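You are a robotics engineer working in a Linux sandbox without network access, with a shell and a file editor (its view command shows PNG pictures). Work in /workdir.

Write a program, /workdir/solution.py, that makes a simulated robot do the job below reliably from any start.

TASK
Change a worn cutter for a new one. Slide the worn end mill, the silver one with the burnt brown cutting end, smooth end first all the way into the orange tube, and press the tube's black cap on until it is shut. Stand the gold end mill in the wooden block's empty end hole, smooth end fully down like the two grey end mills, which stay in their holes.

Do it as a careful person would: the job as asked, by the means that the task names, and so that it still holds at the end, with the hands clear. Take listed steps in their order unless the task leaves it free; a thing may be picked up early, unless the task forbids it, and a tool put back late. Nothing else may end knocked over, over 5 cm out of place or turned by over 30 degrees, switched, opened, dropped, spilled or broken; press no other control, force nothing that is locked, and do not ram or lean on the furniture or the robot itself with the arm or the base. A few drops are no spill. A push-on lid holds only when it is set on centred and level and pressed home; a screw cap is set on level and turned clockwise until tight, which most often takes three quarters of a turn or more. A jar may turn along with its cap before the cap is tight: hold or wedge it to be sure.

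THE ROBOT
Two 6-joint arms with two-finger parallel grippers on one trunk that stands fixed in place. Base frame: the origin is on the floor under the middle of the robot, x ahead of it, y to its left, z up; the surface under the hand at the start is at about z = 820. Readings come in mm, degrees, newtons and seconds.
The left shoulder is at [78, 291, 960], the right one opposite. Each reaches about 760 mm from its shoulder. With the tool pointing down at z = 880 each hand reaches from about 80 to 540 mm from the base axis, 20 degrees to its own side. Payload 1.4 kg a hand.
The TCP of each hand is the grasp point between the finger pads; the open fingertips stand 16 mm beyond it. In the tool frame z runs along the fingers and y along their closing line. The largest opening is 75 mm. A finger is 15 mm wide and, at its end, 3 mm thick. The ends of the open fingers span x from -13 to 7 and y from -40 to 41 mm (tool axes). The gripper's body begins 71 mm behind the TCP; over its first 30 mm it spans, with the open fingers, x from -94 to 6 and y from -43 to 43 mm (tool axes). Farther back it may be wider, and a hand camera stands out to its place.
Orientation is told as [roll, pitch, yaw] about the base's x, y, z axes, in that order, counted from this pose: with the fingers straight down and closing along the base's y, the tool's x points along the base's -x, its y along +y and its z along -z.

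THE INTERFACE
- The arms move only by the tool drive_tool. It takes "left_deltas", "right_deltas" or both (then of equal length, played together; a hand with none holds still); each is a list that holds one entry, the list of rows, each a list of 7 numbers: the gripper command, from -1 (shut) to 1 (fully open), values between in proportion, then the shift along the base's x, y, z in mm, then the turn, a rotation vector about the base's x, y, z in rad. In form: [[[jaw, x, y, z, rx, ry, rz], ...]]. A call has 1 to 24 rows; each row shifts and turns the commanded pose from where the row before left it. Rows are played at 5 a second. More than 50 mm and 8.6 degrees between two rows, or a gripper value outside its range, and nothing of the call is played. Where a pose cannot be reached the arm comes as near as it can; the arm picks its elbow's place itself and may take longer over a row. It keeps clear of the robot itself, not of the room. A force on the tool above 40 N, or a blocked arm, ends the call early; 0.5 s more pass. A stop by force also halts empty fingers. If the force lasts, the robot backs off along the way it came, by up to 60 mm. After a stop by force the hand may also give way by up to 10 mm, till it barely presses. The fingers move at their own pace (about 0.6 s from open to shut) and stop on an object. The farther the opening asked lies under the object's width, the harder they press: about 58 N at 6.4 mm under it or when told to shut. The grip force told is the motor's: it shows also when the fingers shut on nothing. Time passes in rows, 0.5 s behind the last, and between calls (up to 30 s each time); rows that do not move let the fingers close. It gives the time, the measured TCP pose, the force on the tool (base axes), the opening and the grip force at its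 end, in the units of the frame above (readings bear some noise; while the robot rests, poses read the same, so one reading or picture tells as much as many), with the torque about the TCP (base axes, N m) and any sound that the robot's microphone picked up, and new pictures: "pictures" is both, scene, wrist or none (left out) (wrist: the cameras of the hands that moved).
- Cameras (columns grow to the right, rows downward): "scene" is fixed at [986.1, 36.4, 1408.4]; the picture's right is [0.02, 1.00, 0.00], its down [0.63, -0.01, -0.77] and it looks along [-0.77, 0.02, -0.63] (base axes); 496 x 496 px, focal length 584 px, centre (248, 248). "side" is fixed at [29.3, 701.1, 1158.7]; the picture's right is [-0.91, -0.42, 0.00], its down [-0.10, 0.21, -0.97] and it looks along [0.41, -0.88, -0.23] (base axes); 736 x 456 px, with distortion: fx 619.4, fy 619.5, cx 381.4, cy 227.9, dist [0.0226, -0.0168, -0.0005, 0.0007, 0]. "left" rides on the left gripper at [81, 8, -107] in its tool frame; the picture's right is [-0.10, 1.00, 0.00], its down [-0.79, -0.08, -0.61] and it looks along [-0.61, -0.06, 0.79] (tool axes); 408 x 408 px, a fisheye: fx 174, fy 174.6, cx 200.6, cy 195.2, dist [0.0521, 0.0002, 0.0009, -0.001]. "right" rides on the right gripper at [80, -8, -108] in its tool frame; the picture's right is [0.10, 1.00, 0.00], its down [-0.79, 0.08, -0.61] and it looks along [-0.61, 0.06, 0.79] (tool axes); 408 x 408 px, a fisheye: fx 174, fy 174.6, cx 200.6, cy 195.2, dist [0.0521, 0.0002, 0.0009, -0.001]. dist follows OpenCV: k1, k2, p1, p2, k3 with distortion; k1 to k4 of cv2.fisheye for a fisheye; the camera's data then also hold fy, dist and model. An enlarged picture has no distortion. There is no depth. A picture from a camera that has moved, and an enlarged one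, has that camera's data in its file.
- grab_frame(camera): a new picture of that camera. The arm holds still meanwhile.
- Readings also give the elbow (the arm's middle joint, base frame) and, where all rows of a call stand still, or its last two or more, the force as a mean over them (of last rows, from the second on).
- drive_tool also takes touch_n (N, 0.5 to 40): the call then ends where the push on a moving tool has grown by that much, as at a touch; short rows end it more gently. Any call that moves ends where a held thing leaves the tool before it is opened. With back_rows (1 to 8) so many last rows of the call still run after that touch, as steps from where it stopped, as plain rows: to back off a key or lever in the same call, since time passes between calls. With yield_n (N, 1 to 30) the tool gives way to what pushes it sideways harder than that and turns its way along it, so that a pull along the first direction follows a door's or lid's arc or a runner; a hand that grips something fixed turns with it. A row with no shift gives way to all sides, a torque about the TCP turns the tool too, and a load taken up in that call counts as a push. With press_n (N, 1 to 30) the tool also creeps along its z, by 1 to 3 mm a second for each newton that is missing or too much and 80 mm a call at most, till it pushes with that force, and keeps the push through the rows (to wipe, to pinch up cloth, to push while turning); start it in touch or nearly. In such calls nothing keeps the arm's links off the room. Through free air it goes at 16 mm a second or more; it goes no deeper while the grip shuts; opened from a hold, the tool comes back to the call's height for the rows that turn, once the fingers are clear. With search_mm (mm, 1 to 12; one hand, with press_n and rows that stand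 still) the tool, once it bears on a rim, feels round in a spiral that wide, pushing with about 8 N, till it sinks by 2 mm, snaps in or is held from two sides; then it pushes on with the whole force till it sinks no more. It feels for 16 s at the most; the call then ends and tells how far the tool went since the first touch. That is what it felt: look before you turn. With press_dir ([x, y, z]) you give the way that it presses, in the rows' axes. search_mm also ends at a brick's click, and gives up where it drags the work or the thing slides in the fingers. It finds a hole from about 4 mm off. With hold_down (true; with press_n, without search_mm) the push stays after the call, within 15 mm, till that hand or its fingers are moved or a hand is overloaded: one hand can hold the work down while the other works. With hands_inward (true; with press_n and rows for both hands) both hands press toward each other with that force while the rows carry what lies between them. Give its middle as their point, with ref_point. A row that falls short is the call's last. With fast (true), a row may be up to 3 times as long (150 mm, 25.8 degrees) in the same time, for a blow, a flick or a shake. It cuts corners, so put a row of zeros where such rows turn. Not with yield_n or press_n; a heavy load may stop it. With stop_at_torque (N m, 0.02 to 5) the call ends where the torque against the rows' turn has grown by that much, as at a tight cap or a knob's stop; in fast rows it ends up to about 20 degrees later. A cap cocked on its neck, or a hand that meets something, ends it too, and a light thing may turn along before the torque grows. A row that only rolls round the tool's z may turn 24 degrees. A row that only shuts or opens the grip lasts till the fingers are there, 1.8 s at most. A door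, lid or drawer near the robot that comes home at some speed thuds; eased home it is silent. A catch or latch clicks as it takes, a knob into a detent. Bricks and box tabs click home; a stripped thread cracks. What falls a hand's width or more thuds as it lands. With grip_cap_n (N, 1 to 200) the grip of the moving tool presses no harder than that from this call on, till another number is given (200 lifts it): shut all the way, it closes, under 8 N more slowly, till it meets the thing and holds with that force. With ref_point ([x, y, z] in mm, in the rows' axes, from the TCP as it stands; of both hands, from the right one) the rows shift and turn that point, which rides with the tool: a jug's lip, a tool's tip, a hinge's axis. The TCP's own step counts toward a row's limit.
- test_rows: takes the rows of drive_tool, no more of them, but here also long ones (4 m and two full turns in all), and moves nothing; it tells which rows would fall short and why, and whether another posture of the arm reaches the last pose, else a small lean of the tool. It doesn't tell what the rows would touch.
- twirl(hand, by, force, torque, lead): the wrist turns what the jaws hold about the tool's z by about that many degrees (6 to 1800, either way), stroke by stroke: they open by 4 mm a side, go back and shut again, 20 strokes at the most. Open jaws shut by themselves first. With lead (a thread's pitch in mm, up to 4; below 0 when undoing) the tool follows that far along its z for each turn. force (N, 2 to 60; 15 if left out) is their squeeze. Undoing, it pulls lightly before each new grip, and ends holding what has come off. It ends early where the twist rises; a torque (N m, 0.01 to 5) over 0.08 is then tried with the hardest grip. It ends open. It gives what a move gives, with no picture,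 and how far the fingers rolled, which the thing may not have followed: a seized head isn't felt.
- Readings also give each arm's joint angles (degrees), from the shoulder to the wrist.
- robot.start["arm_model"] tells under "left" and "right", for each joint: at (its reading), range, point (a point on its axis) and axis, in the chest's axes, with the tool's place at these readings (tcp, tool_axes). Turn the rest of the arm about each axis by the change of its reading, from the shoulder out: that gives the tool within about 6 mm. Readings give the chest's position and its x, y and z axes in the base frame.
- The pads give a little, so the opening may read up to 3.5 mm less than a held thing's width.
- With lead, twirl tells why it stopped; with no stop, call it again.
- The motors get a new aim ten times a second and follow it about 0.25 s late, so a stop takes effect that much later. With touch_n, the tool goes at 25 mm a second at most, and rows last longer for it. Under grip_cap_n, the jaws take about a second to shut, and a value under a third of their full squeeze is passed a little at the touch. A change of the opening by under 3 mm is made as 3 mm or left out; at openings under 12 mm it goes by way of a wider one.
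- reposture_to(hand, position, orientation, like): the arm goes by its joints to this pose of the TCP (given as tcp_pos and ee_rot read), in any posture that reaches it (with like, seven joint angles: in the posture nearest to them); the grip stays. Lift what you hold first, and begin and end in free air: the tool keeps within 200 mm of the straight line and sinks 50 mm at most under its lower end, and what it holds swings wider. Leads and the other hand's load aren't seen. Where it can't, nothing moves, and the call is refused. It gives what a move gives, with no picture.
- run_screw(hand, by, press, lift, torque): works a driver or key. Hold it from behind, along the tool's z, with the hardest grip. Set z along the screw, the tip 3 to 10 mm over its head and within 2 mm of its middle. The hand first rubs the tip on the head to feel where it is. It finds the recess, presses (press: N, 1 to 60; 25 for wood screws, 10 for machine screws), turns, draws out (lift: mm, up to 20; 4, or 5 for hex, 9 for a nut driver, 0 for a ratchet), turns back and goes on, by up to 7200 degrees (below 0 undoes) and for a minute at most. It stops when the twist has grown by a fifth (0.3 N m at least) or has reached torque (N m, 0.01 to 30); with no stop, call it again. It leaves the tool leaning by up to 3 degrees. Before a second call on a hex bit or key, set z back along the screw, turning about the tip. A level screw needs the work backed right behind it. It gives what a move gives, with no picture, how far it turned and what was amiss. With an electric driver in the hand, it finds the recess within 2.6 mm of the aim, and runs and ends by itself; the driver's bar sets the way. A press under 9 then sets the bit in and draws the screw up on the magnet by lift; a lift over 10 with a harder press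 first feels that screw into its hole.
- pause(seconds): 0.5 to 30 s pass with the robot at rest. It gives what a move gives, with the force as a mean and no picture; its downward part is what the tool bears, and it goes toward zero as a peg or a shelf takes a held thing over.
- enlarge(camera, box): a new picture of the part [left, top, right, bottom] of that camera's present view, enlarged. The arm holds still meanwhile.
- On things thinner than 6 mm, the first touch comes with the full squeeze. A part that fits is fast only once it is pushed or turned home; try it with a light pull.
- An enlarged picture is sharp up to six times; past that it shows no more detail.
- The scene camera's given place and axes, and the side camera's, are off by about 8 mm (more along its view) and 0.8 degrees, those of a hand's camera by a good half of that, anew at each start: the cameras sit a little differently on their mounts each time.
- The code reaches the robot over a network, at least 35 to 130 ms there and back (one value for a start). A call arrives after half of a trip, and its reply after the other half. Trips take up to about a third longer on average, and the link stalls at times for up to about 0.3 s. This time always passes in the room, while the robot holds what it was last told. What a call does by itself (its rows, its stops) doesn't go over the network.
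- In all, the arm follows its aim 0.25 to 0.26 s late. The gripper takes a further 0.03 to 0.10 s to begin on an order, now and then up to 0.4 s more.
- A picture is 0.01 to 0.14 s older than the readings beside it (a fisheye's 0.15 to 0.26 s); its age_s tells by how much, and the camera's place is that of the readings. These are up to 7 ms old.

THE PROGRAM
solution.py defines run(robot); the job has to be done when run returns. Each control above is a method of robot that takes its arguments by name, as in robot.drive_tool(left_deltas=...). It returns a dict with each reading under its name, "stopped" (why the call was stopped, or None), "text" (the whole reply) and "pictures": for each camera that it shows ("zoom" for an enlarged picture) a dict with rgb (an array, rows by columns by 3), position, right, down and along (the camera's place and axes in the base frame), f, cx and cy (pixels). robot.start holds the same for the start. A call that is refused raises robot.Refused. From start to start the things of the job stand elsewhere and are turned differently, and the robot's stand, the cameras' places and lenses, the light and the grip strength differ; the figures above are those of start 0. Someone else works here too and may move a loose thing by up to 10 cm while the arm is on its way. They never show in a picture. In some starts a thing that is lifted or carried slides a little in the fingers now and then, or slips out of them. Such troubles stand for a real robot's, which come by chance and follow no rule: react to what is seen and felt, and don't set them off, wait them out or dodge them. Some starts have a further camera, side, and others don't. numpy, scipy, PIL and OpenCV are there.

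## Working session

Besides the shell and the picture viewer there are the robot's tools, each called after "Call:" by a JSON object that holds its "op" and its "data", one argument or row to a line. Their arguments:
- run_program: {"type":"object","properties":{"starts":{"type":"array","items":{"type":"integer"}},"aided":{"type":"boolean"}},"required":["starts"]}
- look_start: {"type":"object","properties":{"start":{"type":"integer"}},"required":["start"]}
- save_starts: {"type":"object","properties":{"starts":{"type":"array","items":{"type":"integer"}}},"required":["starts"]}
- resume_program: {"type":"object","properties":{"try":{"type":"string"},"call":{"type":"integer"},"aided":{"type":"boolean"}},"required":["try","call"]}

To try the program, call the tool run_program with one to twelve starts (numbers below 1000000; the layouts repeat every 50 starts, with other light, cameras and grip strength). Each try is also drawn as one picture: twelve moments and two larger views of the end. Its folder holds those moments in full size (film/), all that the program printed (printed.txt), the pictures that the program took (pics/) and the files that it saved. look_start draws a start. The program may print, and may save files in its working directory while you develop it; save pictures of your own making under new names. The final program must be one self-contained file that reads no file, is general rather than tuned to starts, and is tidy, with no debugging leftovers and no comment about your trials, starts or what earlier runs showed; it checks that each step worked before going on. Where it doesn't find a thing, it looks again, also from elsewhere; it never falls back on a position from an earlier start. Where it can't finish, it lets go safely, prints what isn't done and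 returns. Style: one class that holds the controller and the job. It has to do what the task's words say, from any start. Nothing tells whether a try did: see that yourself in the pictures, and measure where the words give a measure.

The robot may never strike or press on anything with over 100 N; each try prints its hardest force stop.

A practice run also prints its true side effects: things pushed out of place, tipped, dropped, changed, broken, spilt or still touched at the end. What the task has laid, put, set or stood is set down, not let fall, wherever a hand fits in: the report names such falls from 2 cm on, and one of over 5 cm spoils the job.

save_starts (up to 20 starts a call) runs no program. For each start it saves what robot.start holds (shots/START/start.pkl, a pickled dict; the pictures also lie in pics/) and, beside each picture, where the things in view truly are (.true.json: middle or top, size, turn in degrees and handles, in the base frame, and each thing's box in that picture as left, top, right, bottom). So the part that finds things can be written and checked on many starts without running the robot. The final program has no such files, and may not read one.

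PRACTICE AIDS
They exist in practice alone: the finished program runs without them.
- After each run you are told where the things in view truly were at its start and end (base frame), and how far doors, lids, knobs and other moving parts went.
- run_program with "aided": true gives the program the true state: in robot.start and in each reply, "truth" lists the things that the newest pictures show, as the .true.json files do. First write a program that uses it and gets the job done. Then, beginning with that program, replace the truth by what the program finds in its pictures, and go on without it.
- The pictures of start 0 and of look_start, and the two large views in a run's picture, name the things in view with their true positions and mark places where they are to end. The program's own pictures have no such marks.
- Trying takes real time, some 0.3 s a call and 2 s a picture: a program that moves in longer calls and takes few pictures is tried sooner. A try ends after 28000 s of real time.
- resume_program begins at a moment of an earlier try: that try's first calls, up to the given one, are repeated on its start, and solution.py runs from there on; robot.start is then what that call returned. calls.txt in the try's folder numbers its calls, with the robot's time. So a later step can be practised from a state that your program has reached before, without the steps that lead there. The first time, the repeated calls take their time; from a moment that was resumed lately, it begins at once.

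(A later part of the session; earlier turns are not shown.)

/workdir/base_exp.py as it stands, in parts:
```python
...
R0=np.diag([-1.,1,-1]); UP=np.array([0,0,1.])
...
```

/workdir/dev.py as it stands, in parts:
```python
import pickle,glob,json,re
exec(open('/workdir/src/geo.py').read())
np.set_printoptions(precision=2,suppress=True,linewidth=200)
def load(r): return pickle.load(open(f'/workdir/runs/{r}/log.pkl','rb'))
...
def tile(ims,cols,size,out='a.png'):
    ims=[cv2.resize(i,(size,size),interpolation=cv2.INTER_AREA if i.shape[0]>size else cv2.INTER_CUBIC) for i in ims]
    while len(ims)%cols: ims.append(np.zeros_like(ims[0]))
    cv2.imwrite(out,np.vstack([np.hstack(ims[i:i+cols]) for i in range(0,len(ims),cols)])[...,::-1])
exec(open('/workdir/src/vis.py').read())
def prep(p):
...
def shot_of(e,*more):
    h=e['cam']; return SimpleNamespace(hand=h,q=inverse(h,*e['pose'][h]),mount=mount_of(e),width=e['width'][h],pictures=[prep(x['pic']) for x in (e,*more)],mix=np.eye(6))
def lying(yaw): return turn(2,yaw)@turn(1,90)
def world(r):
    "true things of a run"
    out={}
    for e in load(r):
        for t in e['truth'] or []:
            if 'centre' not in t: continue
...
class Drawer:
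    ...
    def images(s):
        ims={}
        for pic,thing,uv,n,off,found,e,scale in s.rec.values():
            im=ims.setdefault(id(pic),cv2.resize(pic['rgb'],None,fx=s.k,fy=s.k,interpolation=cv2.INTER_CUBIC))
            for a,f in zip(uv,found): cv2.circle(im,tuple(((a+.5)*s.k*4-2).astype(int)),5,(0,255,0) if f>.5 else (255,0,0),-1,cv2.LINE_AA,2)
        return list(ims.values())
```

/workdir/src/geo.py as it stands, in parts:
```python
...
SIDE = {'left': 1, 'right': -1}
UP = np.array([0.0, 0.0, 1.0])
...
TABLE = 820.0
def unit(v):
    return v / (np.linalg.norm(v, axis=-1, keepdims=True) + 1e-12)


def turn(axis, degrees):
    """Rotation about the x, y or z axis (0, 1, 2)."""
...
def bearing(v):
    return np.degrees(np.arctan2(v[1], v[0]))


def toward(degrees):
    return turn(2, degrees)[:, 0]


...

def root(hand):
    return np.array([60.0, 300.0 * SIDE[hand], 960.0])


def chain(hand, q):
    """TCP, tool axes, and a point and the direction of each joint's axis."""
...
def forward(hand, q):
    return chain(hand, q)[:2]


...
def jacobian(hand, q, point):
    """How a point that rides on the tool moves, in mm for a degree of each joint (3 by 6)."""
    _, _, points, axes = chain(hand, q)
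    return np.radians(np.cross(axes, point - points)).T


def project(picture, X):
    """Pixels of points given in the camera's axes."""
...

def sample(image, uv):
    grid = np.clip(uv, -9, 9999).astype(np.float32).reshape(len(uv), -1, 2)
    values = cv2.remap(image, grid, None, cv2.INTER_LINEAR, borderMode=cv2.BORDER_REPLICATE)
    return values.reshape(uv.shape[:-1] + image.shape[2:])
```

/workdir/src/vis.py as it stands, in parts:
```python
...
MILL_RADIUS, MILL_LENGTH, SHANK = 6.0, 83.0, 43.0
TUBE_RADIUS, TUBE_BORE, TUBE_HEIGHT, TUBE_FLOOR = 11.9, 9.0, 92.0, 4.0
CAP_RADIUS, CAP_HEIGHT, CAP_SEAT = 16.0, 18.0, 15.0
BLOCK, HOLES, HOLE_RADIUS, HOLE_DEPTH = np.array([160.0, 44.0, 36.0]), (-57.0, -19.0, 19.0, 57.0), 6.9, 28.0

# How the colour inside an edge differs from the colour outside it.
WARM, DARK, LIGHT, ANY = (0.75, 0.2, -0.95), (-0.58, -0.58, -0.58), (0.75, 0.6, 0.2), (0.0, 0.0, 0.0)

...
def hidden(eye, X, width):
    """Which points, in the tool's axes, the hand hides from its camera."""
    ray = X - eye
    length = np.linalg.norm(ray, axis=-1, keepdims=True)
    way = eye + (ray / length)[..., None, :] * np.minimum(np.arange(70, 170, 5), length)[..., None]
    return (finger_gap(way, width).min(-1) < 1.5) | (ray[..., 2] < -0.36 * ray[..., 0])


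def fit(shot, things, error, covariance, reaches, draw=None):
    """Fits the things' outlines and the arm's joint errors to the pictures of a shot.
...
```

View /workdir/a.png

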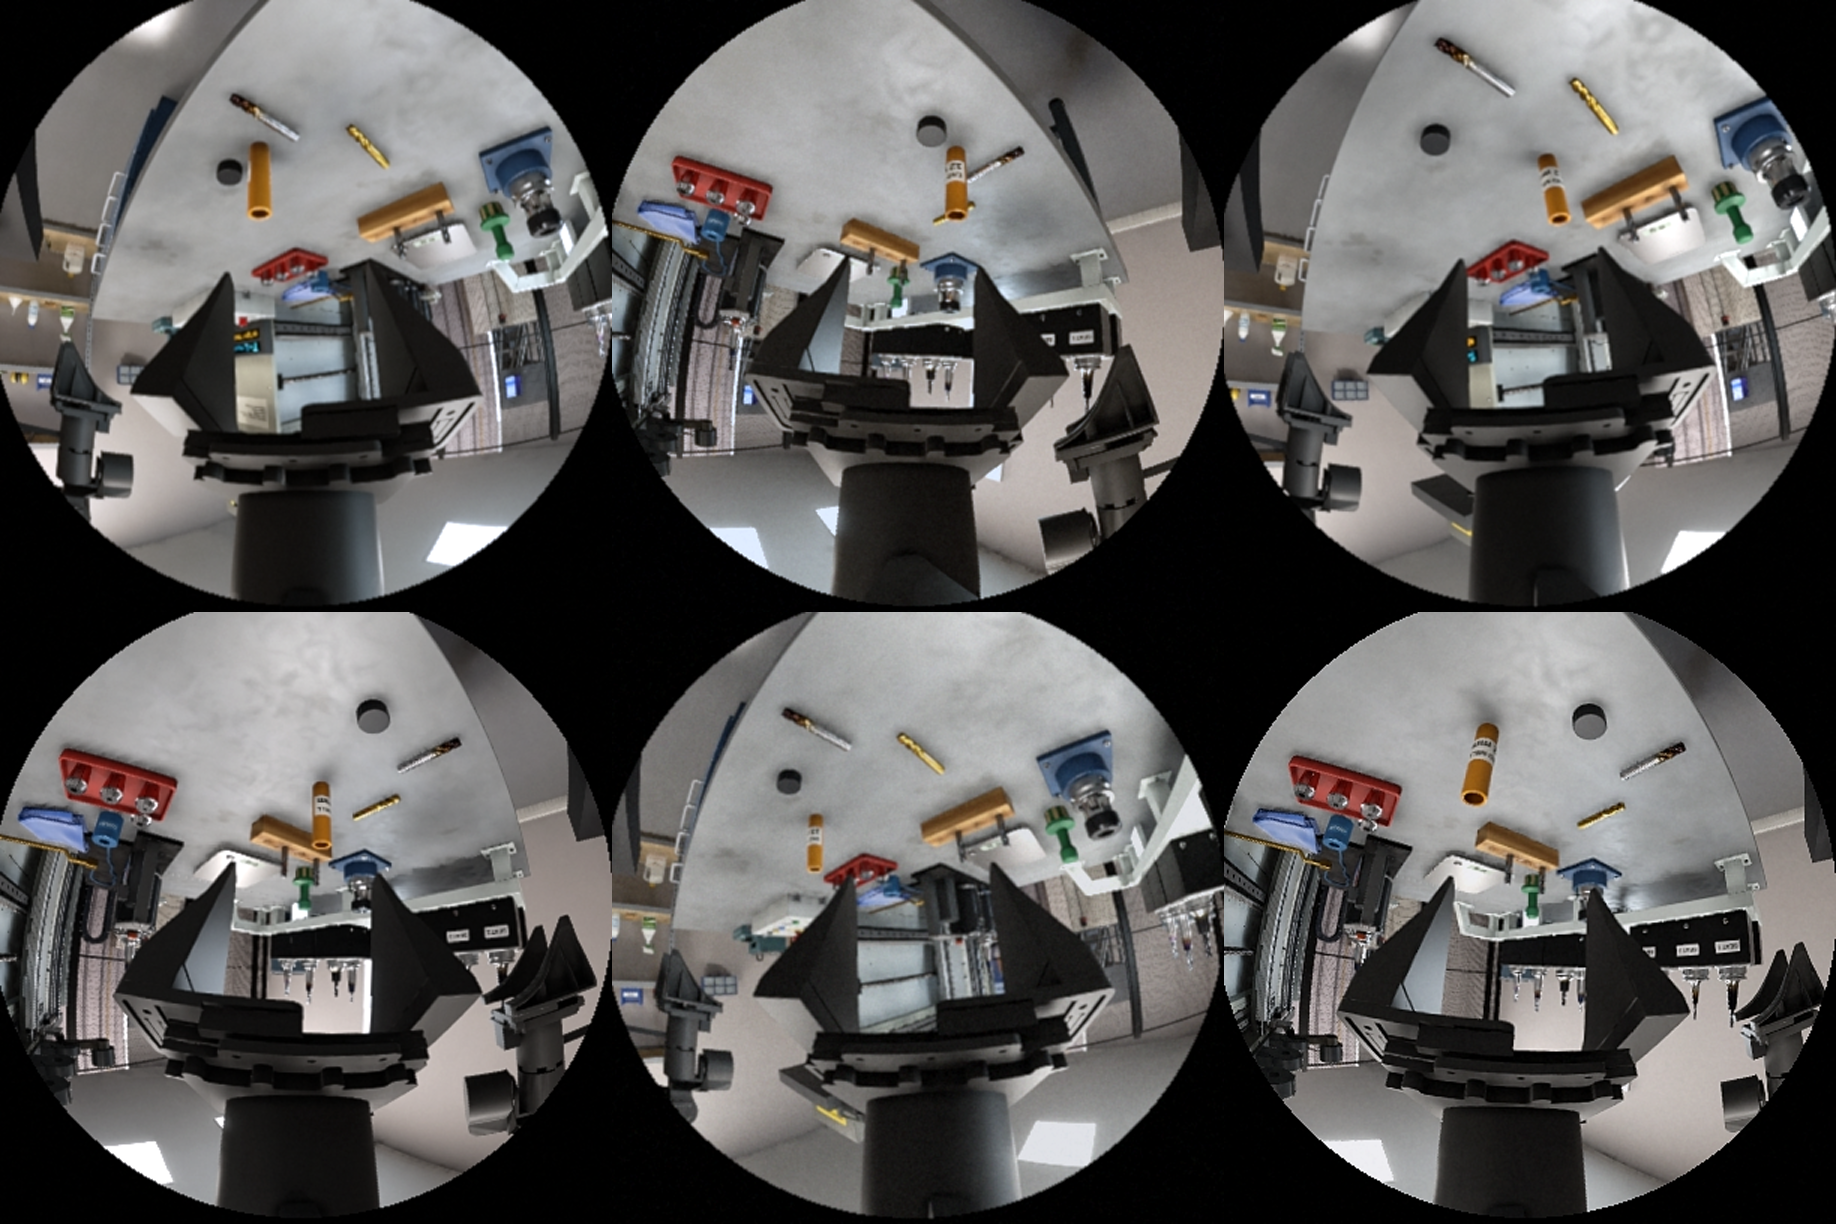

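```bash
cd /workdir && cat > src/find.py <<'EOF'


def ramp(x, low, high):
    return np.clip((x - low) / (high - low), 0, 1)


def likeness(image, kind):
    """How much each pixel looks like the foot half and like the head half of a thing (0 to 1)."""
    red, green, blue = np.moveaxis(image + 0.02, 2, 0)
    warmth, yellow, light = 1 - blue / red, green / red, image.max(2)
    if kind == 'tube':
        foot = head = ramp(warmth, 0.45, 0.75) * ramp(yellow, 0.35, 0.48) * ramp(yellow, 0.8, 0.7)
    elif kind == 'gold':
        foot = head = ramp(warmth, 0.15, 0.45) * ramp(yellow, 0.62, 0.74)
    elif kind == 'block':
        foot = head = ramp(warmth, 0.15, 0.35) * ramp(warmth, 0.9, 0.78) * ramp(yellow, 0.45, 0.55)
    elif kind == 'cap':
        foot = head = ramp(light, 0.85, 0.5) * ramp(np.ptp(image, axis=2), 0.2, 0.08)
    else:
        table = cv2.medianBlur(np.uint8(np.clip(light * 128, 0, 255)), 41) / np.float32(128)
        foot = ramp(cv2.blur(np.abs(light - table), (3, 3)), 0.03, 0.15) * ramp(np.abs(warmth), 0.4, 0.2)
        head = ramp(light / (table + 0.01), 0.85, 0.55) * ramp(warmth, 0.0, 0.25)
    return np.dstack([foot, head]).astype(np.float32)


def locate(shot, error, kind, near, reach):
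    """The best place and axes for a thing on the table within reach of a point, and its score (up to 1)."""
    picture = shot.pictures[-1]
    maps = likeness(picture['image'], kind)
    tcp, R = forward(shot.hand, shot.q + shot.mix @ error)
    eye, axes = tcp + R @ shot.mount[0], R @ shot.mount[1]
    radius, length = SIZES[kind]
    upright = kind in ('tube', 'cap')

    def read(X):
        uv = project(picture, (X - eye) @ axes)
        return sample(maps, uv), (np.abs(uv - picture['middle']) < picture['middle'] - 2).all(-1)

    def score(centres, yaws):
        axis = UP + 0 * centres if upright else np.stack([np.cos(yaws), np.sin(yaws), 0 * yaws], 1)
        view = unit(centres - eye)
        side = unit(np.cross(axis, view))
        forth, end = np.cross(view, side), radius * np.abs((axis * view).sum(1, keepdims=True))
        margin = 2.5 + 0.012 * np.linalg.norm(centres - eye, axis=1, keepdims=True) + 4 * (kind == 'block')
        half = axis * length / 2 + forth * end
        inner = [t * half + k * radius * side for k, n, e in ((0, 10, 0.9), (-0.5, 6, 0.7), (0.5, 6, 0.7))
                 for t in np.linspace(-e, e, n)]
        sides = [t * half + k * (radius + margin) * side for k in (-1, 1) for t in np.linspace(-0.8, 0.8, 6)]
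        ends = [t * (half + margin * forth) + k * radius * side for t in (-1, 1) for k in (-0.4, 0, 0.4)]
        offsets = np.stack(inner + sides + ends, 1)
        values, in_view = read(centres[:, None] + offsets)
        values = np.where(np.einsum('nkj,nj->nk', offsets, axis) > 0.17 * length, values[..., 1], values[..., 0])
        values = np.where(in_view, values, [0] * 22 + [0.5] * 18)
        inside = values[:, :22].mean(1)
        if kind == 'worn':
            inside = np.sqrt(inside * values[:, [7, 8, 9, 15, 21]].mean(1))
        return inside - 0.7 * values[:, 22:34].mean(1) - 0.4 * values[:, 34:].mean(1)

    step = min(radius / 2, 8)
    grid = np.stack(np.meshgrid(*[np.arange(-reach, reach + 1, step)] * 2), -1).reshape(-1, 2)
    grid = grid[np.hypot(*grid.T) <= reach] + near[:2]
    grid = grid[((grid > BENCH[0]) & (grid < BENCH[1])).all(1)]
    centres = np.column_stack([grid, np.full(len(grid), TABLE + (length / 2 if upright else min(radius, 18)))])
    if len(centres):
        values, in_view = read(centres[:, None] + np.outer((-0.35, 0, 0.35), UP) * length * upright)
        centres = centres[in_view[:, 1] & (values.max((1, 2)) > 0.3)]
        centres = centres[~hidden(shot.mount[0], (centres - tcp) @ R, shot.width)]
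    if not len(centres):
        return None, None, 0.0
    turns = np.radians([0] if upright else np.arange(0, 360 if kind == 'worn' else 180, 10))
    scores = np.array([score(centres, np.full(len(centres), yaw)) for yaw in turns])
    k, i = np.unravel_index(scores.argmax(), scores.shape)
    nudges = np.array(list(itertools.product(np.linspace(-step, step, 7), repeat=3)))
    centres, yaws = centres[i] + nudges * [1, 1, 0], turns[k] + nudges[:, 2] / step * 0.13
    scores = score(centres, yaws)
    centre, yaw = centres[scores.argmax()], np.degrees(yaws[scores.argmax()])
    if kind in ('gold', 'worn'):
        return centre - toward(yaw) * length / 2, lying(yaw), scores.max()
    return centre * [1, 1, 0] + TABLE * UP, turn(2, yaw), scores.max()
EOF
python - <<'EOF'
import re
s=open('/workdir/src/vis.py').read()
s=s.replace("\n# How the colour inside","""SIZES = {'tube': (TUBE_RADIUS, TUBE_HEIGHT), 'cap': (CAP_RADIUS, CAP_HEIGHT), 'gold': (MILL_RADIUS, MILL_LENGTH),
         'worn': (MILL_RADIUS, MILL_LENGTH), 'block': (24.0, BLOCK[0])}
BENCH = np.array([[270.0, -400.0], [850.0, 400.0]])

# How the colour inside""")
open('/workdir/src/vis.py','w').write(s)
s=open('/workdir/src/geo.py').read()
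s=s.replace("def root(hand):",'''def lying(yaw):
    """The axes of a mill that lies with its cutting end toward a heading."""
    return turn(2, yaw) @ turn(1, 90)


def root(hand):''')
open('/workdir/src/geo.py','w').write(s)
s=open('/workdir/dev.py').read()
s=s.replace("exec(open('/workdir/src/vis.py').read())","exec(open('/workdir/src/vis.py').read());exec(open('/workdir/src/find.py').read())")
open('/workdir/dev.py','w').write(s)
EOF
cat > t_loc.py <<'EOF'
exec(open('dev.py').read())
import time
M=pickle.load(open('mounts.pkl','rb'))
def centre(t): return t.p+t.R[:,2]*41.5*(t.kind in('gold','worn'))
for r in('019_start13','019_start0','018_start28','019_start4','019_start25'):
    W=world(r)
    for e in load(r):
        if e['tag']!='survey': continue
        s=shot_of(e); s.mount=M[r,s.hand]; out=[]; t0=time.time()
        for k,t in W.items():
            p,R,sc=locate(s,np.zeros(6),k,np.array([520,0]),450)
            d=centre(SimpleNamespace(p=p,R=R,kind=k))-centre(t)
            out.append(f"{k} {sc:.2f} ({d[0]:.0f},{d[1]:.0f}) {bearing(R[:,2] if k in('gold','worn') else R[:,0]):.0f}")
        print(r[4:],s.hand,' | '.join(out),round(time.time()-t0,1))
EOF
python t_loc.py
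```

```text
Traceback (most recent call last):
  File "/workdir/t_loc.py", line 11, in <module>
    p,R,sc=locate(s,np.zeros(6),k,np.array([520,0]),450)
           ~~~~~~^^^^^^^^^^^^^^^^^^^^^^^^^^^^^^^^^^^^^^^
  File "<string>", line 65, in locate
  File "<string>", line 37, in read
  File "<string>", line 111, in sample
cv2.error: OpenCV(4.12.0) /io/opencv/modules/imgproc/src/imgwarp.cpp:1713: error: (-215:Assertion failed) dst.cols < SHRT_MAX && dst.rows < SHRT_MAX && src.cols < SHRT_MAX && src.rows < SHRT_MAX in function 'remap'
```

```bash
cd /workdir && python - <<'EOF'
s=open('/workdir/src/geo.py').read()
a=s.index('def sample(')
s=s[:a]+'''def sample(image, uv):
    count = uv.size // 2
    grid = np.resize(np.clip(uv, -9, 9999).astype(np.float32), (count // 256 + 1, 256, 2))
    values = cv2.remap(image, grid, None, cv2.INTER_LINEAR, borderMode=cv2.BORDER_REPLICATE)
    return values.reshape(-1, *image.shape[2:])[:count].reshape(uv.shape[:-1] + image.shape[2:])
'''
open('/workdir/src/geo.py','w').write(s)
EOF
python t_loc.py
```

```text
start13 left worn 0.81 (13,-18) -172 | tube 0.98 (20,-22) -7 | gold 0.98 (11,-9) 2 | cap 0.91 (25,-26) -7 | block 1.00 (24,0) 102 3.3
start13 right worn 0.80 (251,-320) -72 | tube 0.66 (12,20) -7 | gold 0.59 (233,-73) 18 | cap 0.70 (7,19) -7 | block 1.00 (40,40) 92 3.2
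start0 left worn 0.86 (8,-37) -175 | tube 0.64 (27,-35) -7 | gold 0.98 (11,-29) 2 | cap 0.93 (17,-49) -7 | block 1.00 (34,-29) 107 3.2
start0 right worn 0.89 (13,-8) 172 | tube 0.66 (65,46) -7 | gold 0.81 (12,-6) -2 | cap 0.81 (11,-4) -7 | block 0.95 (21,6) 92 3.8
start28 left worn 0.81 (407,-314) 125 | tube 0.60 (9,-35) -7 | gold 0.88 (-2,-16) 0 | cap 0.97 (1,-23) -7 | block 1.00 (-6,-24) 92 5.0
start28 right worn 0.88 (2,12) 175 | tube 0.66 (5,13) -7 | gold 0.78 (10,24) 0 | cap 0.69 (3,11) -7 | block 1.00 (23,37) 97 3.9
start4 left worn 0.79 (4,-2) -172 | tube 0.51 (80,-120) -7 | gold 0.81 (-3,0) 2 | cap 0.98 (7,-7) -7 | block 1.00 (-10,0) 102 3.4
start4 right worn 0.81 (227,-333) -62 | tube 0.61 (22,-11) -7 | gold 0.69 (-38,-39) 0 | cap 0.87 (287,185) -7 | block 0.95 (-55,-37) 95 3.7
start25 left worn 0.80 (-3,1) -175 | tube 0.57 (-5,-0) -7 | gold 0.94 (-8,0) 0 | cap 0.72 (313,353) -7 | block 1.00 (-24,1) 92 3.4
start25 right worn 0.86 (260,-320) -68 | tube 0.65 (7,23) -7 | gold 0.88 (25,37) 2 | cap 0.72 (9,17) -7 | block 1.00 (35,35) 95 3.5
```

```bash
cd /workdir && cat > t_arm.py <<'EOF'
exec(open('dev.py').read())
from scipy.optimize import least_squares
import copy
M=pickle.load(open('mounts.pkl','rb')); out=[]; ims=[]
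def centre(t): return t.p+t.R[:,2]*{'gold':41.5,'worn':41.5,'tube':46,'cap':9,'block':18}[t.kind]
for r in('019_start13','019_start0','018_start28','019_start4','019_start25'):
    W=world(r); last={h:np.zeros(6) for h in SIDE}
    for e in load(r):
        if 'dist' not in e['pic']: continue
        s=shot_of(e); s.mount=M[r,s.hand]; X=[];U=[]; p0,R0=forward(s.hand,s.q+last[s.hand])
        for k,t in W.items():
            p,R,sc=locate(s,last[s.hand],k,centre(t),60 if last[s.hand].any() else 90)
            if sc>.5:
                c=centre(SimpleNamespace(p=p,R=R,kind=k)); X.append(centre(t)); U.append(project(e['pic'],((c-p0)@R0-s.mount[0])@s.mount[1]))
        if len(X)<3: continue
        def f(d):
            p,R=forward(s.hand,s.q+d); return np.r_[(project(e['pic'],((np.array(X)-p)@R-s.mount[0])@s.mount[1])-U).ravel(),(d-last[s.hand])*.5]
        d=least_squares(f,last[s.hand],loss='cauchy',f_scale=3).x
        T=[copy.copy(t) for t in W.values()]; D=Drawer()
        d2,C,_=fit(s,T,d,np.eye(6)*9,(8,6,4,3,2,1,1,1),D); q=[t.quality*(t.seen>.3) for t in T]
        if sum(x>.6 for x in q)>=3: last[s.hand]=d2; out.append((r,s.hand,e['tag'],s.q,d2,C))
        if r=='019_start0': print(s.hand,e['tag'],s.q.round(0),d2,np.sqrt(np.diag(C)).round(1),np.array(q).round(1)); ims+=D.images()
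pickle.dump(out,open('armerr.pkl','wb')); print(len(out)); tile(ims[:6],3,650)
EOF
time python t_arm.py
```

```text
left survey [ 34.  -5. 104.  40.  90.  -0.] [-2.08  2.48 -1.81  3.85 -1.22 -6.59] [0.2 0.3 0.5 0.4 0.3 0.1] [0.9 0.8 1.  1.  0.9]
left pose 1 [ 37.  16.  84.  56.  85. -11.] [-1.28  2.89 -2.66  4.18 -0.59 -6.87] [0.1 0.3 0.5 0.4 0.2 0.1] [1.  0.8 1.  1.  0.9]
left pose 2 [ 34.  28.  68.  78.  81. -59.] [-1.04  3.6  -4.75  5.56 -0.27 -6.64] [0.1 0.4 0.6 0.4 0.2 0.2] [1.  0.9 1.  1.  0.7]
left pose 4 [32. 35. 55. 81. 96. 30.] [-0.92  5.21 -7.71  7.1  -0.29 -6.67] [0.1 0.5 1.  0.6 0.2 0.2] [1.  0.9 1.  1.  0.9]
left pose 7 [ 36.  29.  70.  55. 100.  19.] [-1.03  4.58 -6.07  6.53 -0.01 -6.49] [0.1 0.3 0.5 0.4 0.1 0.1] [1.  0.9 1.  1.  0.9]
left dith 8 [ 37.  29.  70.  55. 100.  19.] [-1.06  4.28 -5.62  6.17 -0.24 -6.61] [0.1 0.3 0.5 0.4 0.1 0.1] [1.  0.9 1.  1.  0.9]
left pose 8 [36. 34. 59. 82. 98. 62.] [-0.81  5.5  -8.02  7.51  0.59 -6.31] [0.1 0.4 0.7 0.5 0.1 0.1] [1.  1.  1.  1.  0.7]
left pose 11 [31. 27. 69. 81. 97. 66.] [-0.68  5.84 -8.2   7.68  0.36 -6.08] [0.1 0.5 0.7 0.5 0.2 0.2] [1.  0.9 1.  1.  0.9]
left dith 12 [31. 27. 69. 81. 97. 67.] [-0.9   5.91 -8.31  7.75  0.44 -6.14] [0.1 0.5 0.8 0.5 0.2 0.2] [1.  1.  1.  1.  0.8]
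right survey [ 38.  -0. 101.  40.  92.   2.] [-1.44 -0.53  0.68  0.48 -3.35 -0.52] [0.2 0.2 0.4 0.4 0.3 0.2] [0.9 1.  0.9 1.  0.9]
right pose 1 [37. 24. 80. 47. 89. -1.] [-1.38 -0.53  1.14 -0.21 -3.74 -0.77] [0.1 0.2 0.4 0.4 0.2 0.1] [0.9 0.9 1.  1.  0.8]
right pose 2 [22. 31. 68. 78. 72. 96.] [-1.54 -0.21  0.37  0.33 -3.34 -1.09] [0.1 0.3 0.6 0.4 0.2 0.2] [1.  0.9 1.  1.  1. ]
right pose 5 [ 29.  55.  26.  87.  61. -46.] [-1.54 -0.25  0.44  0.45 -3.3  -0.77] [0.1 0.8 1.5 0.9 0.2 0.2] [0.9 0.9 0.7 1.  0.9]
right pose 8 [ 20.  50.  32.  84.  66. -39.] [-1.91  1.1  -1.26  1.29 -4.64 -1.54] [0.1 0.8 1.6 0.9 0.2 0.2] [1.  0.9 0.6 1.  0.9]
79
real	0m31.075s
user	0m28.839s
sys	0m0.979s
```

View /workdir/a.png

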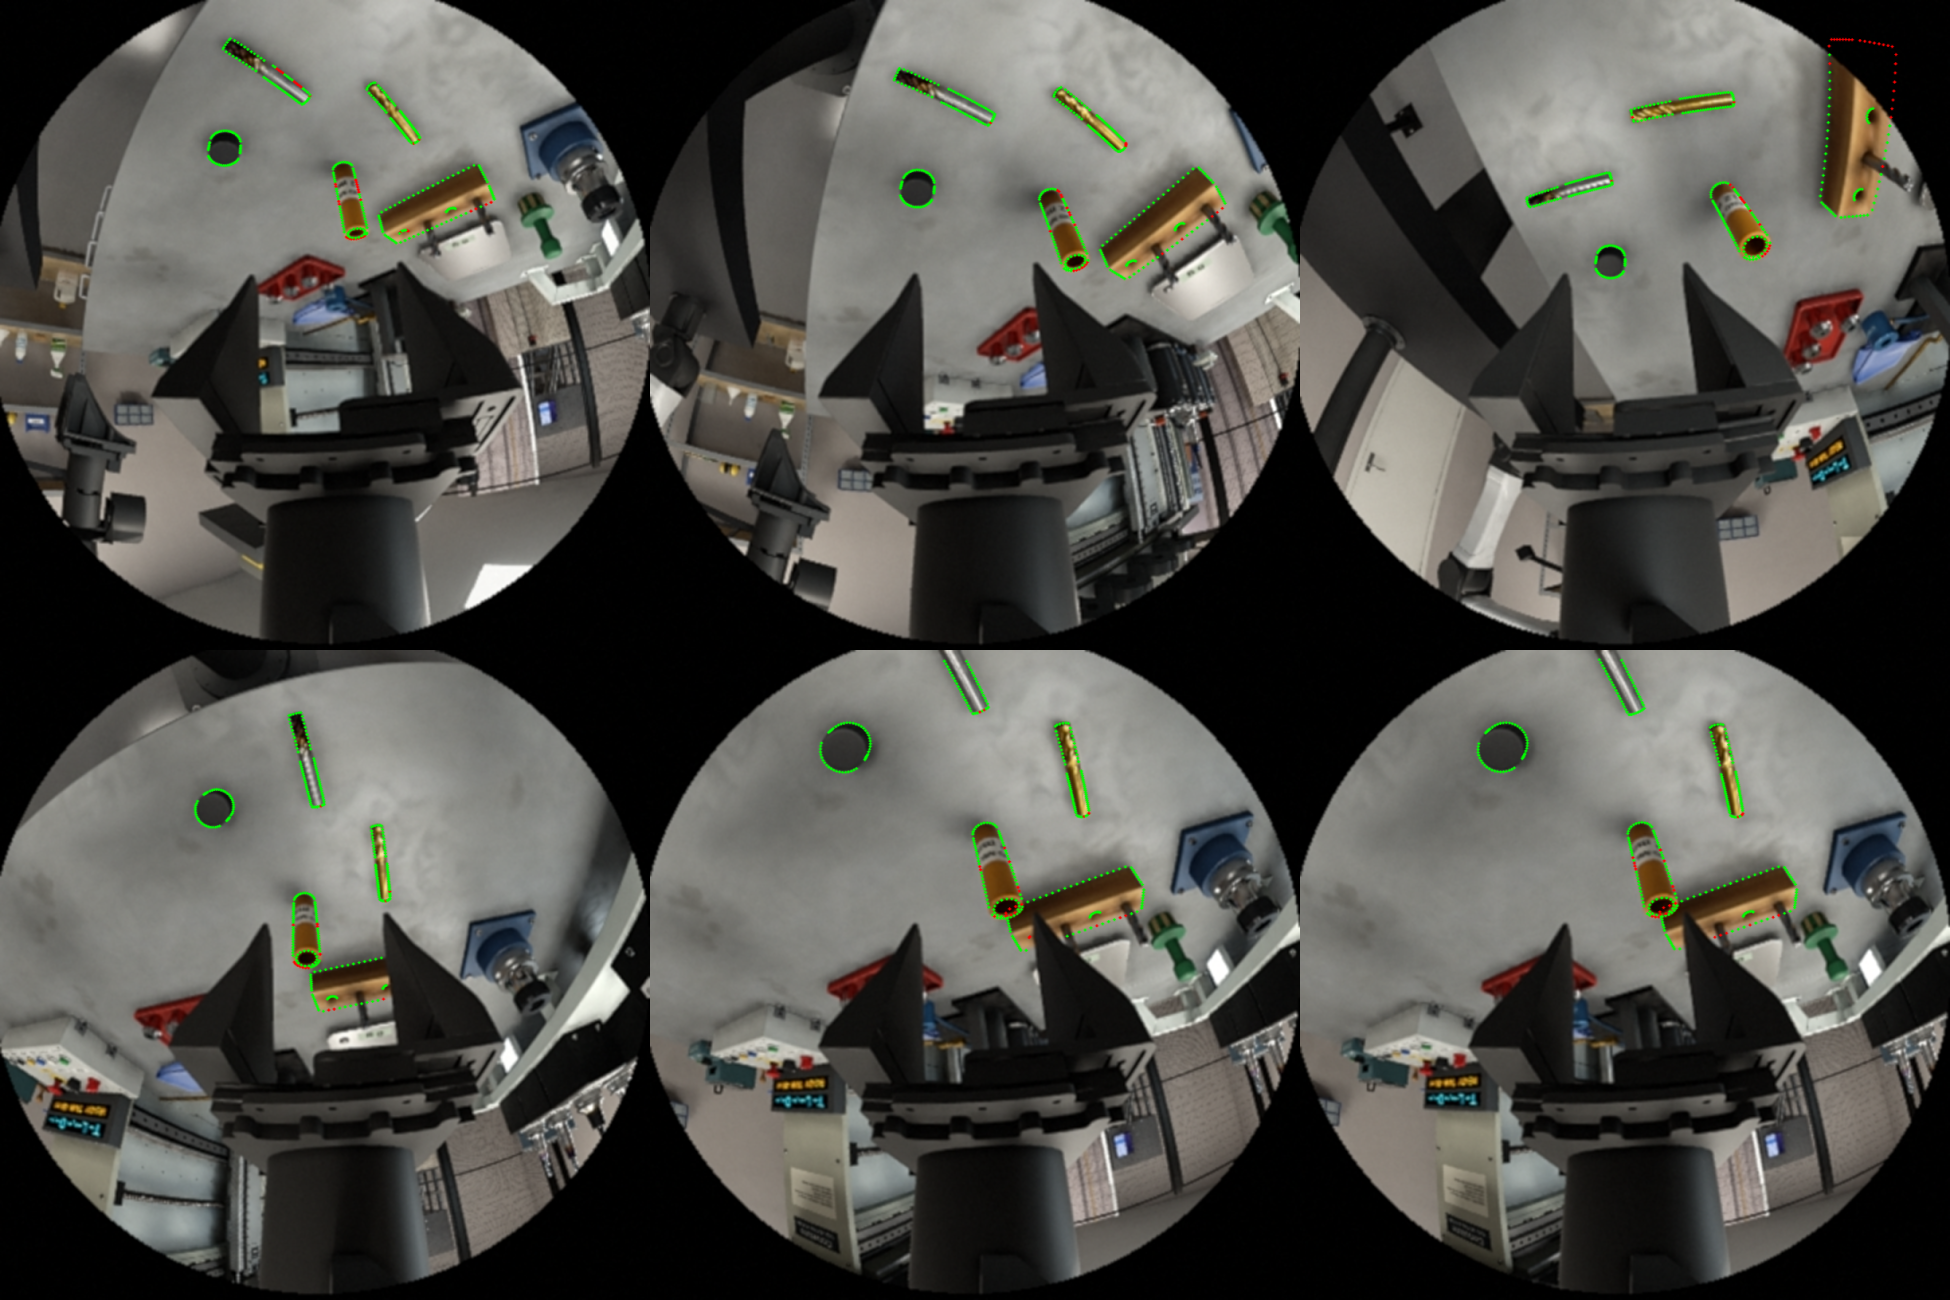

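```bash
cd /workdir && cat > t_arm2.py <<'EOF'
exec(open('dev.py').read())
D=pickle.load(open('armerr.pkl','rb')); M=pickle.load(open('mounts.pkl','rb'))
def full(h,q,pt):
    _,_,P,A=chain(h,q); return np.vstack([jacobian(h,q,pt),A.T])
def torque(h,q):
    p,R,P,A=chain(h,q); ms=[(1.2,(P[1]+P[2])/2,1),(1.0,(P[2]+P[3])/2,2),(.35,P[4],3),(.9,P[4]+R@[10,0,60],5)]
    return np.array([sum(np.cross(c-P[j],-9.81*m*UP)@A[j]/1000 for m,c,k in ms if k>=j) for j in range(6)])
for name,um,us in(('const',0,0),('mount',1,0),('sag',0,1),('both',1,1)):
  RES=[]
  for key in M:
    S=[d for d in D if d[:2]==key]
    if len(S)<5: continue
    h=key[1]; H=[];
    for _,_,tag,q,e,C in S:
        p,R=forward(h,q); eye=p+R@M[key][0]; Jc=full(h,q,eye); B=np.linalg.solve(Jc,np.kron(np.eye(2),R))
        H.append(np.hstack([np.eye(6),B*um,np.diag(torque(h,q))*us]))
    P=np.diag(1/np.r_[[4]*6,[2,2,2,.6,.6,.6],[.5,.5,.5,1,1,1]]**2); b=0
    Ws=[np.linalg.inv(d[5]+np.eye(6)*.15**2) for d in S]
    x=np.linalg.solve(P+sum(a.T@w@a for a,w in zip(H,Ws)),sum(a.T@w@d[4] for a,w,d in zip(H,Ws,S)))
    r=np.array([np.r_[full(h,d[3],forward(h,d[3])[0])@(d[4]-a@x)] for a,d in zip(H,S)]); RES.append(r)
    if name in('both','mount'): print(key[0][4:],h[0],len(S),x[:6].round(1),x[6:12].round(1),x[12:].round(2) if us else '',r.std(0).round(1))
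  print(name,np.vstack(RES).std(0))
EOF
python t_arm2.py
```

```text
const [1.5  1.96 1.92 0.43 0.34 0.24]
start13 l 8 [-1.4  1.5 -1.1  2.1 -2.4 -6.2] [ 0.6  1.1 -3.1  0.5 -0.2 -0.1]  [0.9 1.8 1.4 0.3 0.4 0.2]
start13 r 11 [-0.7  2.6 -2.5  2.7  0.4 -1.5] [ 0.2  0.3 -5.  -0.8 -0.2 -0.1]  [1.2 2.2 2.  0.3 0.2 0.2]
start0 l 9 [-1.4  4.4 -4.8  5.4 -0.4 -6.4] [ 0.5 -1.5 -3.6 -0.1 -0.4  0.4]  [1.  2.3 3.2 0.4 0.3 0.2]
start0 r 5 [-1.5 -0.1  0.9 -0.  -3.5 -0.8] [-0.1  0.2 -2.  -0.1 -0.2 -0.1]  [0.7 0.6 1.1 0.3 0.2 0.3]
start28 l 13 [ 0.8  0.9 -1.1  0.7  2.4 -0.9] [ 1.8  0.1 -2.7 -0.1 -0.1  0. ]  [1.1 2.1 1.  0.6 0.2 0.2]
start28 r 9 [-0.1  1.  -1.3  2.1  1.4  0.7] [-0.1 -0.7 -0.2 -0.4 -0.   0.1]  [0.7 0.8 1.4 0.1 0.1 0.2]
start4 l 10 [ 0.1  0.5 -0.4  0.3  0.4 -2.7] [ 0.4  1.2 -2.4  0.7  0.  -0.2]  [0.9 1.  0.9 0.2 0.2 0.2]
start25 l 8 [ 0.2 -0.7  1.5 -1.4  0.2 -1. ] [ 0.4  0.7 -3.8  0.3 -0.3 -0.1]  [0.4 1.3 1.9 0.2 0.2 0.1]
mount [0.96 1.73 1.77 0.37 0.23 0.2 ]
sag [1.13 1.76 1.25 0.45 0.3  0.24]
start13 l 8 [-1.5  2.3 -2.3  2.  -2.5 -6.2] [ 0.6  1.1 -2.7  0.4 -0.3 -0.1] [ 0.   -0.09  0.21  0.34 -0.5   0.  ] [0.9 1.8 0.8 0.3 0.3 0.2]
start13 r 11 [-0.7  2.4 -5.6  3.1  0.5 -1.5] [ 0.3  0.3 -4.3 -0.8 -0.2 -0.1] [ 0.    0.03  0.6  -0.25 -0.28 -0.09] [1.3 2.  1.8 0.3 0.2 0.2]
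start0 l 9 [-1.4  5.6 -8.   5.5 -0.4 -6.4] [ 0.4 -1.6 -3.5 -0.2 -0.5  0.4] [ 0.   -0.15  0.68 -0.11  0.7   0.  ] [0.9 2.2 1.3 0.5 0.2 0.2]
start0 r 5 [-1.5 -0.5  0.5  0.  -3.5 -0.8] [-0.2  0.3 -1.4 -0.1 -0.2 -0.1] [0.   0.05 0.07 0.17 0.18 0.05] [0.8 0.6 0.9 0.3 0.2 0.3]
start28 l 13 [ 0.8  0.4 -1.9  0.9  2.1 -0.9] [ 2.1  0.  -0.3 -0.4 -0.3  0. ] [0.   0.06 0.1  0.57 0.84 0.  ] [1.  2.2 1.2 0.5 0.3 0.2]
start28 r 9 [-0.1  0.9 -4.4  2.1  1.4  0.7] [-0.4 -0.5 -0.  -0.5 -0.   0.1] [ 0.    0.01  0.65 -0.19  0.13 -0.01] [0.6 0.8 0.7 0.  0.1 0.1]
start4 l 10 [ 0.1 -0.4 -1.4  0.4  0.3 -2.7] [-0.2  1.3 -0.8  0.6 -0.1 -0.2] [ 0.    0.11  0.19  0.52 -0.55 -0.01] [0.6 1.  1.  0.2 0.1 0.2]
start25 l 8 [ 0.1 -1.6  2.6 -1.1 -0.1 -1.1] [ 0.8  1.  -1.4  0.1 -0.5 -0.2] [ 0.    0.12 -0.34  1.06  0.8   0.  ] [0.5 1.3 0.7 0.2 0.2 0.1]
both [0.89 1.69 1.15 0.36 0.22 0.21]
```

```bash
cd /workdir && python -c "
exec(open('dev.py').read())
P=[]
for i in list(range(30))+list(range(50,70)):
    s=pickle.load(open(f'shots/{i}/start.pkl','rb')); p=s['pictures']['scene']; P.append([*p['position'],*p['along'],p['f'],*p['rgb'].shape[:2],'dist' in p, s['pictures']['left']['f'],s['pictures']['left']['rgb'].shape[0]])
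P=np.array(P); print(P.min(0)); print(P.max(0)); print(list(s.keys())); print(s['pictures']['left']['model'])
L=load('010_start3')
for e in L[:400]:
    if e['cam']=='scene' and e['tag']!='truth': print(e['tag'],{k:v for k,v in e['pic'].items() if k!='rgb'},e['pic']['rgb'].shape); break
print({k:v for k,v in pickle.load(open('shots/3/start.pkl','rb'))['pictures']['scene'].items() if k!='rgb'})
for r in ('004_start0','008_start3','010_start3','013_start3'): print(r,[(e['cam'][:2],e['tag']) for e in load(r) if e['tag']!='truth' and e['cam']!='side'])
"
```

```text
[ 135.9  -568.3  1368.1    -0.79   -0.79   -0.84  473.5   496.    496.      0.    174.    408.  ]
[1340.2   810.4  1882.1     0.38    0.79   -0.48  681.4   496.    496.      0.    174.    408.  ]
['stopped', 'text', 'time_s', 'left_tcp_pos', 'left_ee_rot', 'left_wrist_force', 'left_wrist_torque', 'left_grip_width', 'left_finger_force', 'left_joint angles', 'left_elbow', 'right_tcp_pos', 'right_ee_rot', 'right_wrist_force', 'right_wrist_torque', 'right_grip_width', 'right_finger_force', 'right_joint angles', 'right_elbow', 'chest position', 'chest axes', 'pictures', 'arm_model']
fisheye
cap over 20 {'position': array([ 802.3,  -80.5, 1600.5]), 'right': array([0.2 , 0.98, 0.  ]), 'down': array([ 0.81, -0.17, -0.57]), 'along': array([-0.55,  0.11, -0.82]), 'f': 3248.9, 'cx': 773.5, 'cy': -35.4, 'age_s': 0.114} (496, 496, 3)
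{'position': array([ 802.3,  -80.5, 1600.5]), 'right': array([0.2 , 0.98, 0.  ]), 'down': array([ 0.81, -0.17, -0.57]), 'along': array([-0.55,  0.11, -0.82]), 'f': 550.2, 'cx': 248.0, 'cy': 248.0, 'age_s': 0.1}
004_start0 [('le', 'hover'), ('le', 'low'), ('le', ''), ('sc', ''), ('le', 'touch'), ('le', 'gripped'), ('le', 'lifted'), ('le', ''), ('le', 'turned'), ('le', 'down'), ('le', 'released'), ('le', 'up'), ('le', 'Bhover'), ('le', ''), ('le', 'Blow'), ('le', ''), ('sc', ''), ('le', 'Btouch'), ('le', 'Bgripped'), ('le', ''), ('sc', ''), ('le', 'Blifted'), ('le', ''), ('le', 'upright'), ('le', 'over'), ('le', ''), ('sc', '')]
008_start3 [('sc', 'bg tube'), ('sc', 'bg hole'), ('sc', 'bg worn'), ('sc', 'bg gold'), ('sc', 'bg cap'), ('le', 'worn 12 mm end mill Ahigh'), ('le', 'worn 12 mm end mill Alow'), ('le', 'worn 12 mm end mill Aheld'), ('le', 'worn 12 mm end mill Bhigh'), ('le', 'worn 12 mm end mill Blow'), ('le', 'worn 12 mm end mill Btouch'), ('le', 'worn 12 mm end mill Bheld'), ('le', 'worn over 30'), ('sc', 'worn over 30'), ('le', 'worn over 10'), ('sc', 'worn over 10'), ('le', 'in tube'), ('sc', 'in tube'), ('le', 'released'), ('sc', 'released'), ('le', 'cap low'), ('le', 'cap touch'), ('le', 'cap held')]
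010_start3 [('le', 'cap low'), ('le', 'cap touch'), ('le', 'cap held'), ('le', 'cap over 20'), ('sc', 'cap over 20'), ('le', 'cap over 6'), ('sc', 'cap over 6'), ('le', 'cap touch')]
013_start3 [('sc', 'above'), ('ri', 'above')]
```

```bash
cd /workdir && python -c "
exec(open('dev.py').read())
ims=[]
for i in list(range(30))+list(range(50,70)):
    s=pickle.load(open(f'shots/{i}/start.pkl','rb')); p=s['pictures']['scene']; d=np.array(p['position'])-[500,0,850]
    print(f'{i}:az{bearing(d):.0f},el{np.degrees(np.arcsin(unit(d)[2])):.0f},{np.linalg.norm(d)/p[\"f\"]:.1f}',end=' ')
    if abs(bearing(d))>60: ims.append(p['rgb'])
tile(ims[:8],4,400)
"
```

```text
0:az4,el49,1.3 1:az19,el65,1.4 2:az28,el39,1.3 3:az-15,el67,1.5 4:az82,el51,1.7 5:az124,el49,2.1 6:az66,el49,2.1 7:az-2,el57,1.4 8:az28,el54,1.4 9:az31,el44,1.2 10:az14,el43,1.4 11:az20,el53,1.4 12:az40,el55,1.4 13:az28,el57,1.4 14:az44,el62,1.2 15:az44,el65,1.4 16:az22,el63,1.4 17:az19,el49,1.3 18:az-120,el38,1.2 19:az-9,el47,1.4 20:az13,el45,1.4 21:az-120,el40,1.4 22:az39,el46,1.3 23:az24,el59,1.7 24:az42,el52,1.3 25:az11,el50,1.4 26:az12,el61,1.4 27:az2,el50,1.3 28:az-12,el59,1.4 29:az18,el65,1.5 50:az4,el52,1.3 51:az-12,el68,1.5 52:az26,el47,1.6 53:az-30,el64,1.3 54:az-24,el59,1.5 55:az100,el46,1.7 56:az1,el48,1.4 57:az-13,el48,1.3 58:az42,el62,1.4 59:az-35,el60,1.2 60:az8,el56,1.5 61:az10,el42,1.7 62:az13,el45,1.4 63:az-9,el48,1.4 64:az-42,el46,1.1 65:az29,el62,1.5 66:az-7,el48,1.3 67:az12,el67,1.5 68:az2,el59,1.5 69:az56,el55,1.4 
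```

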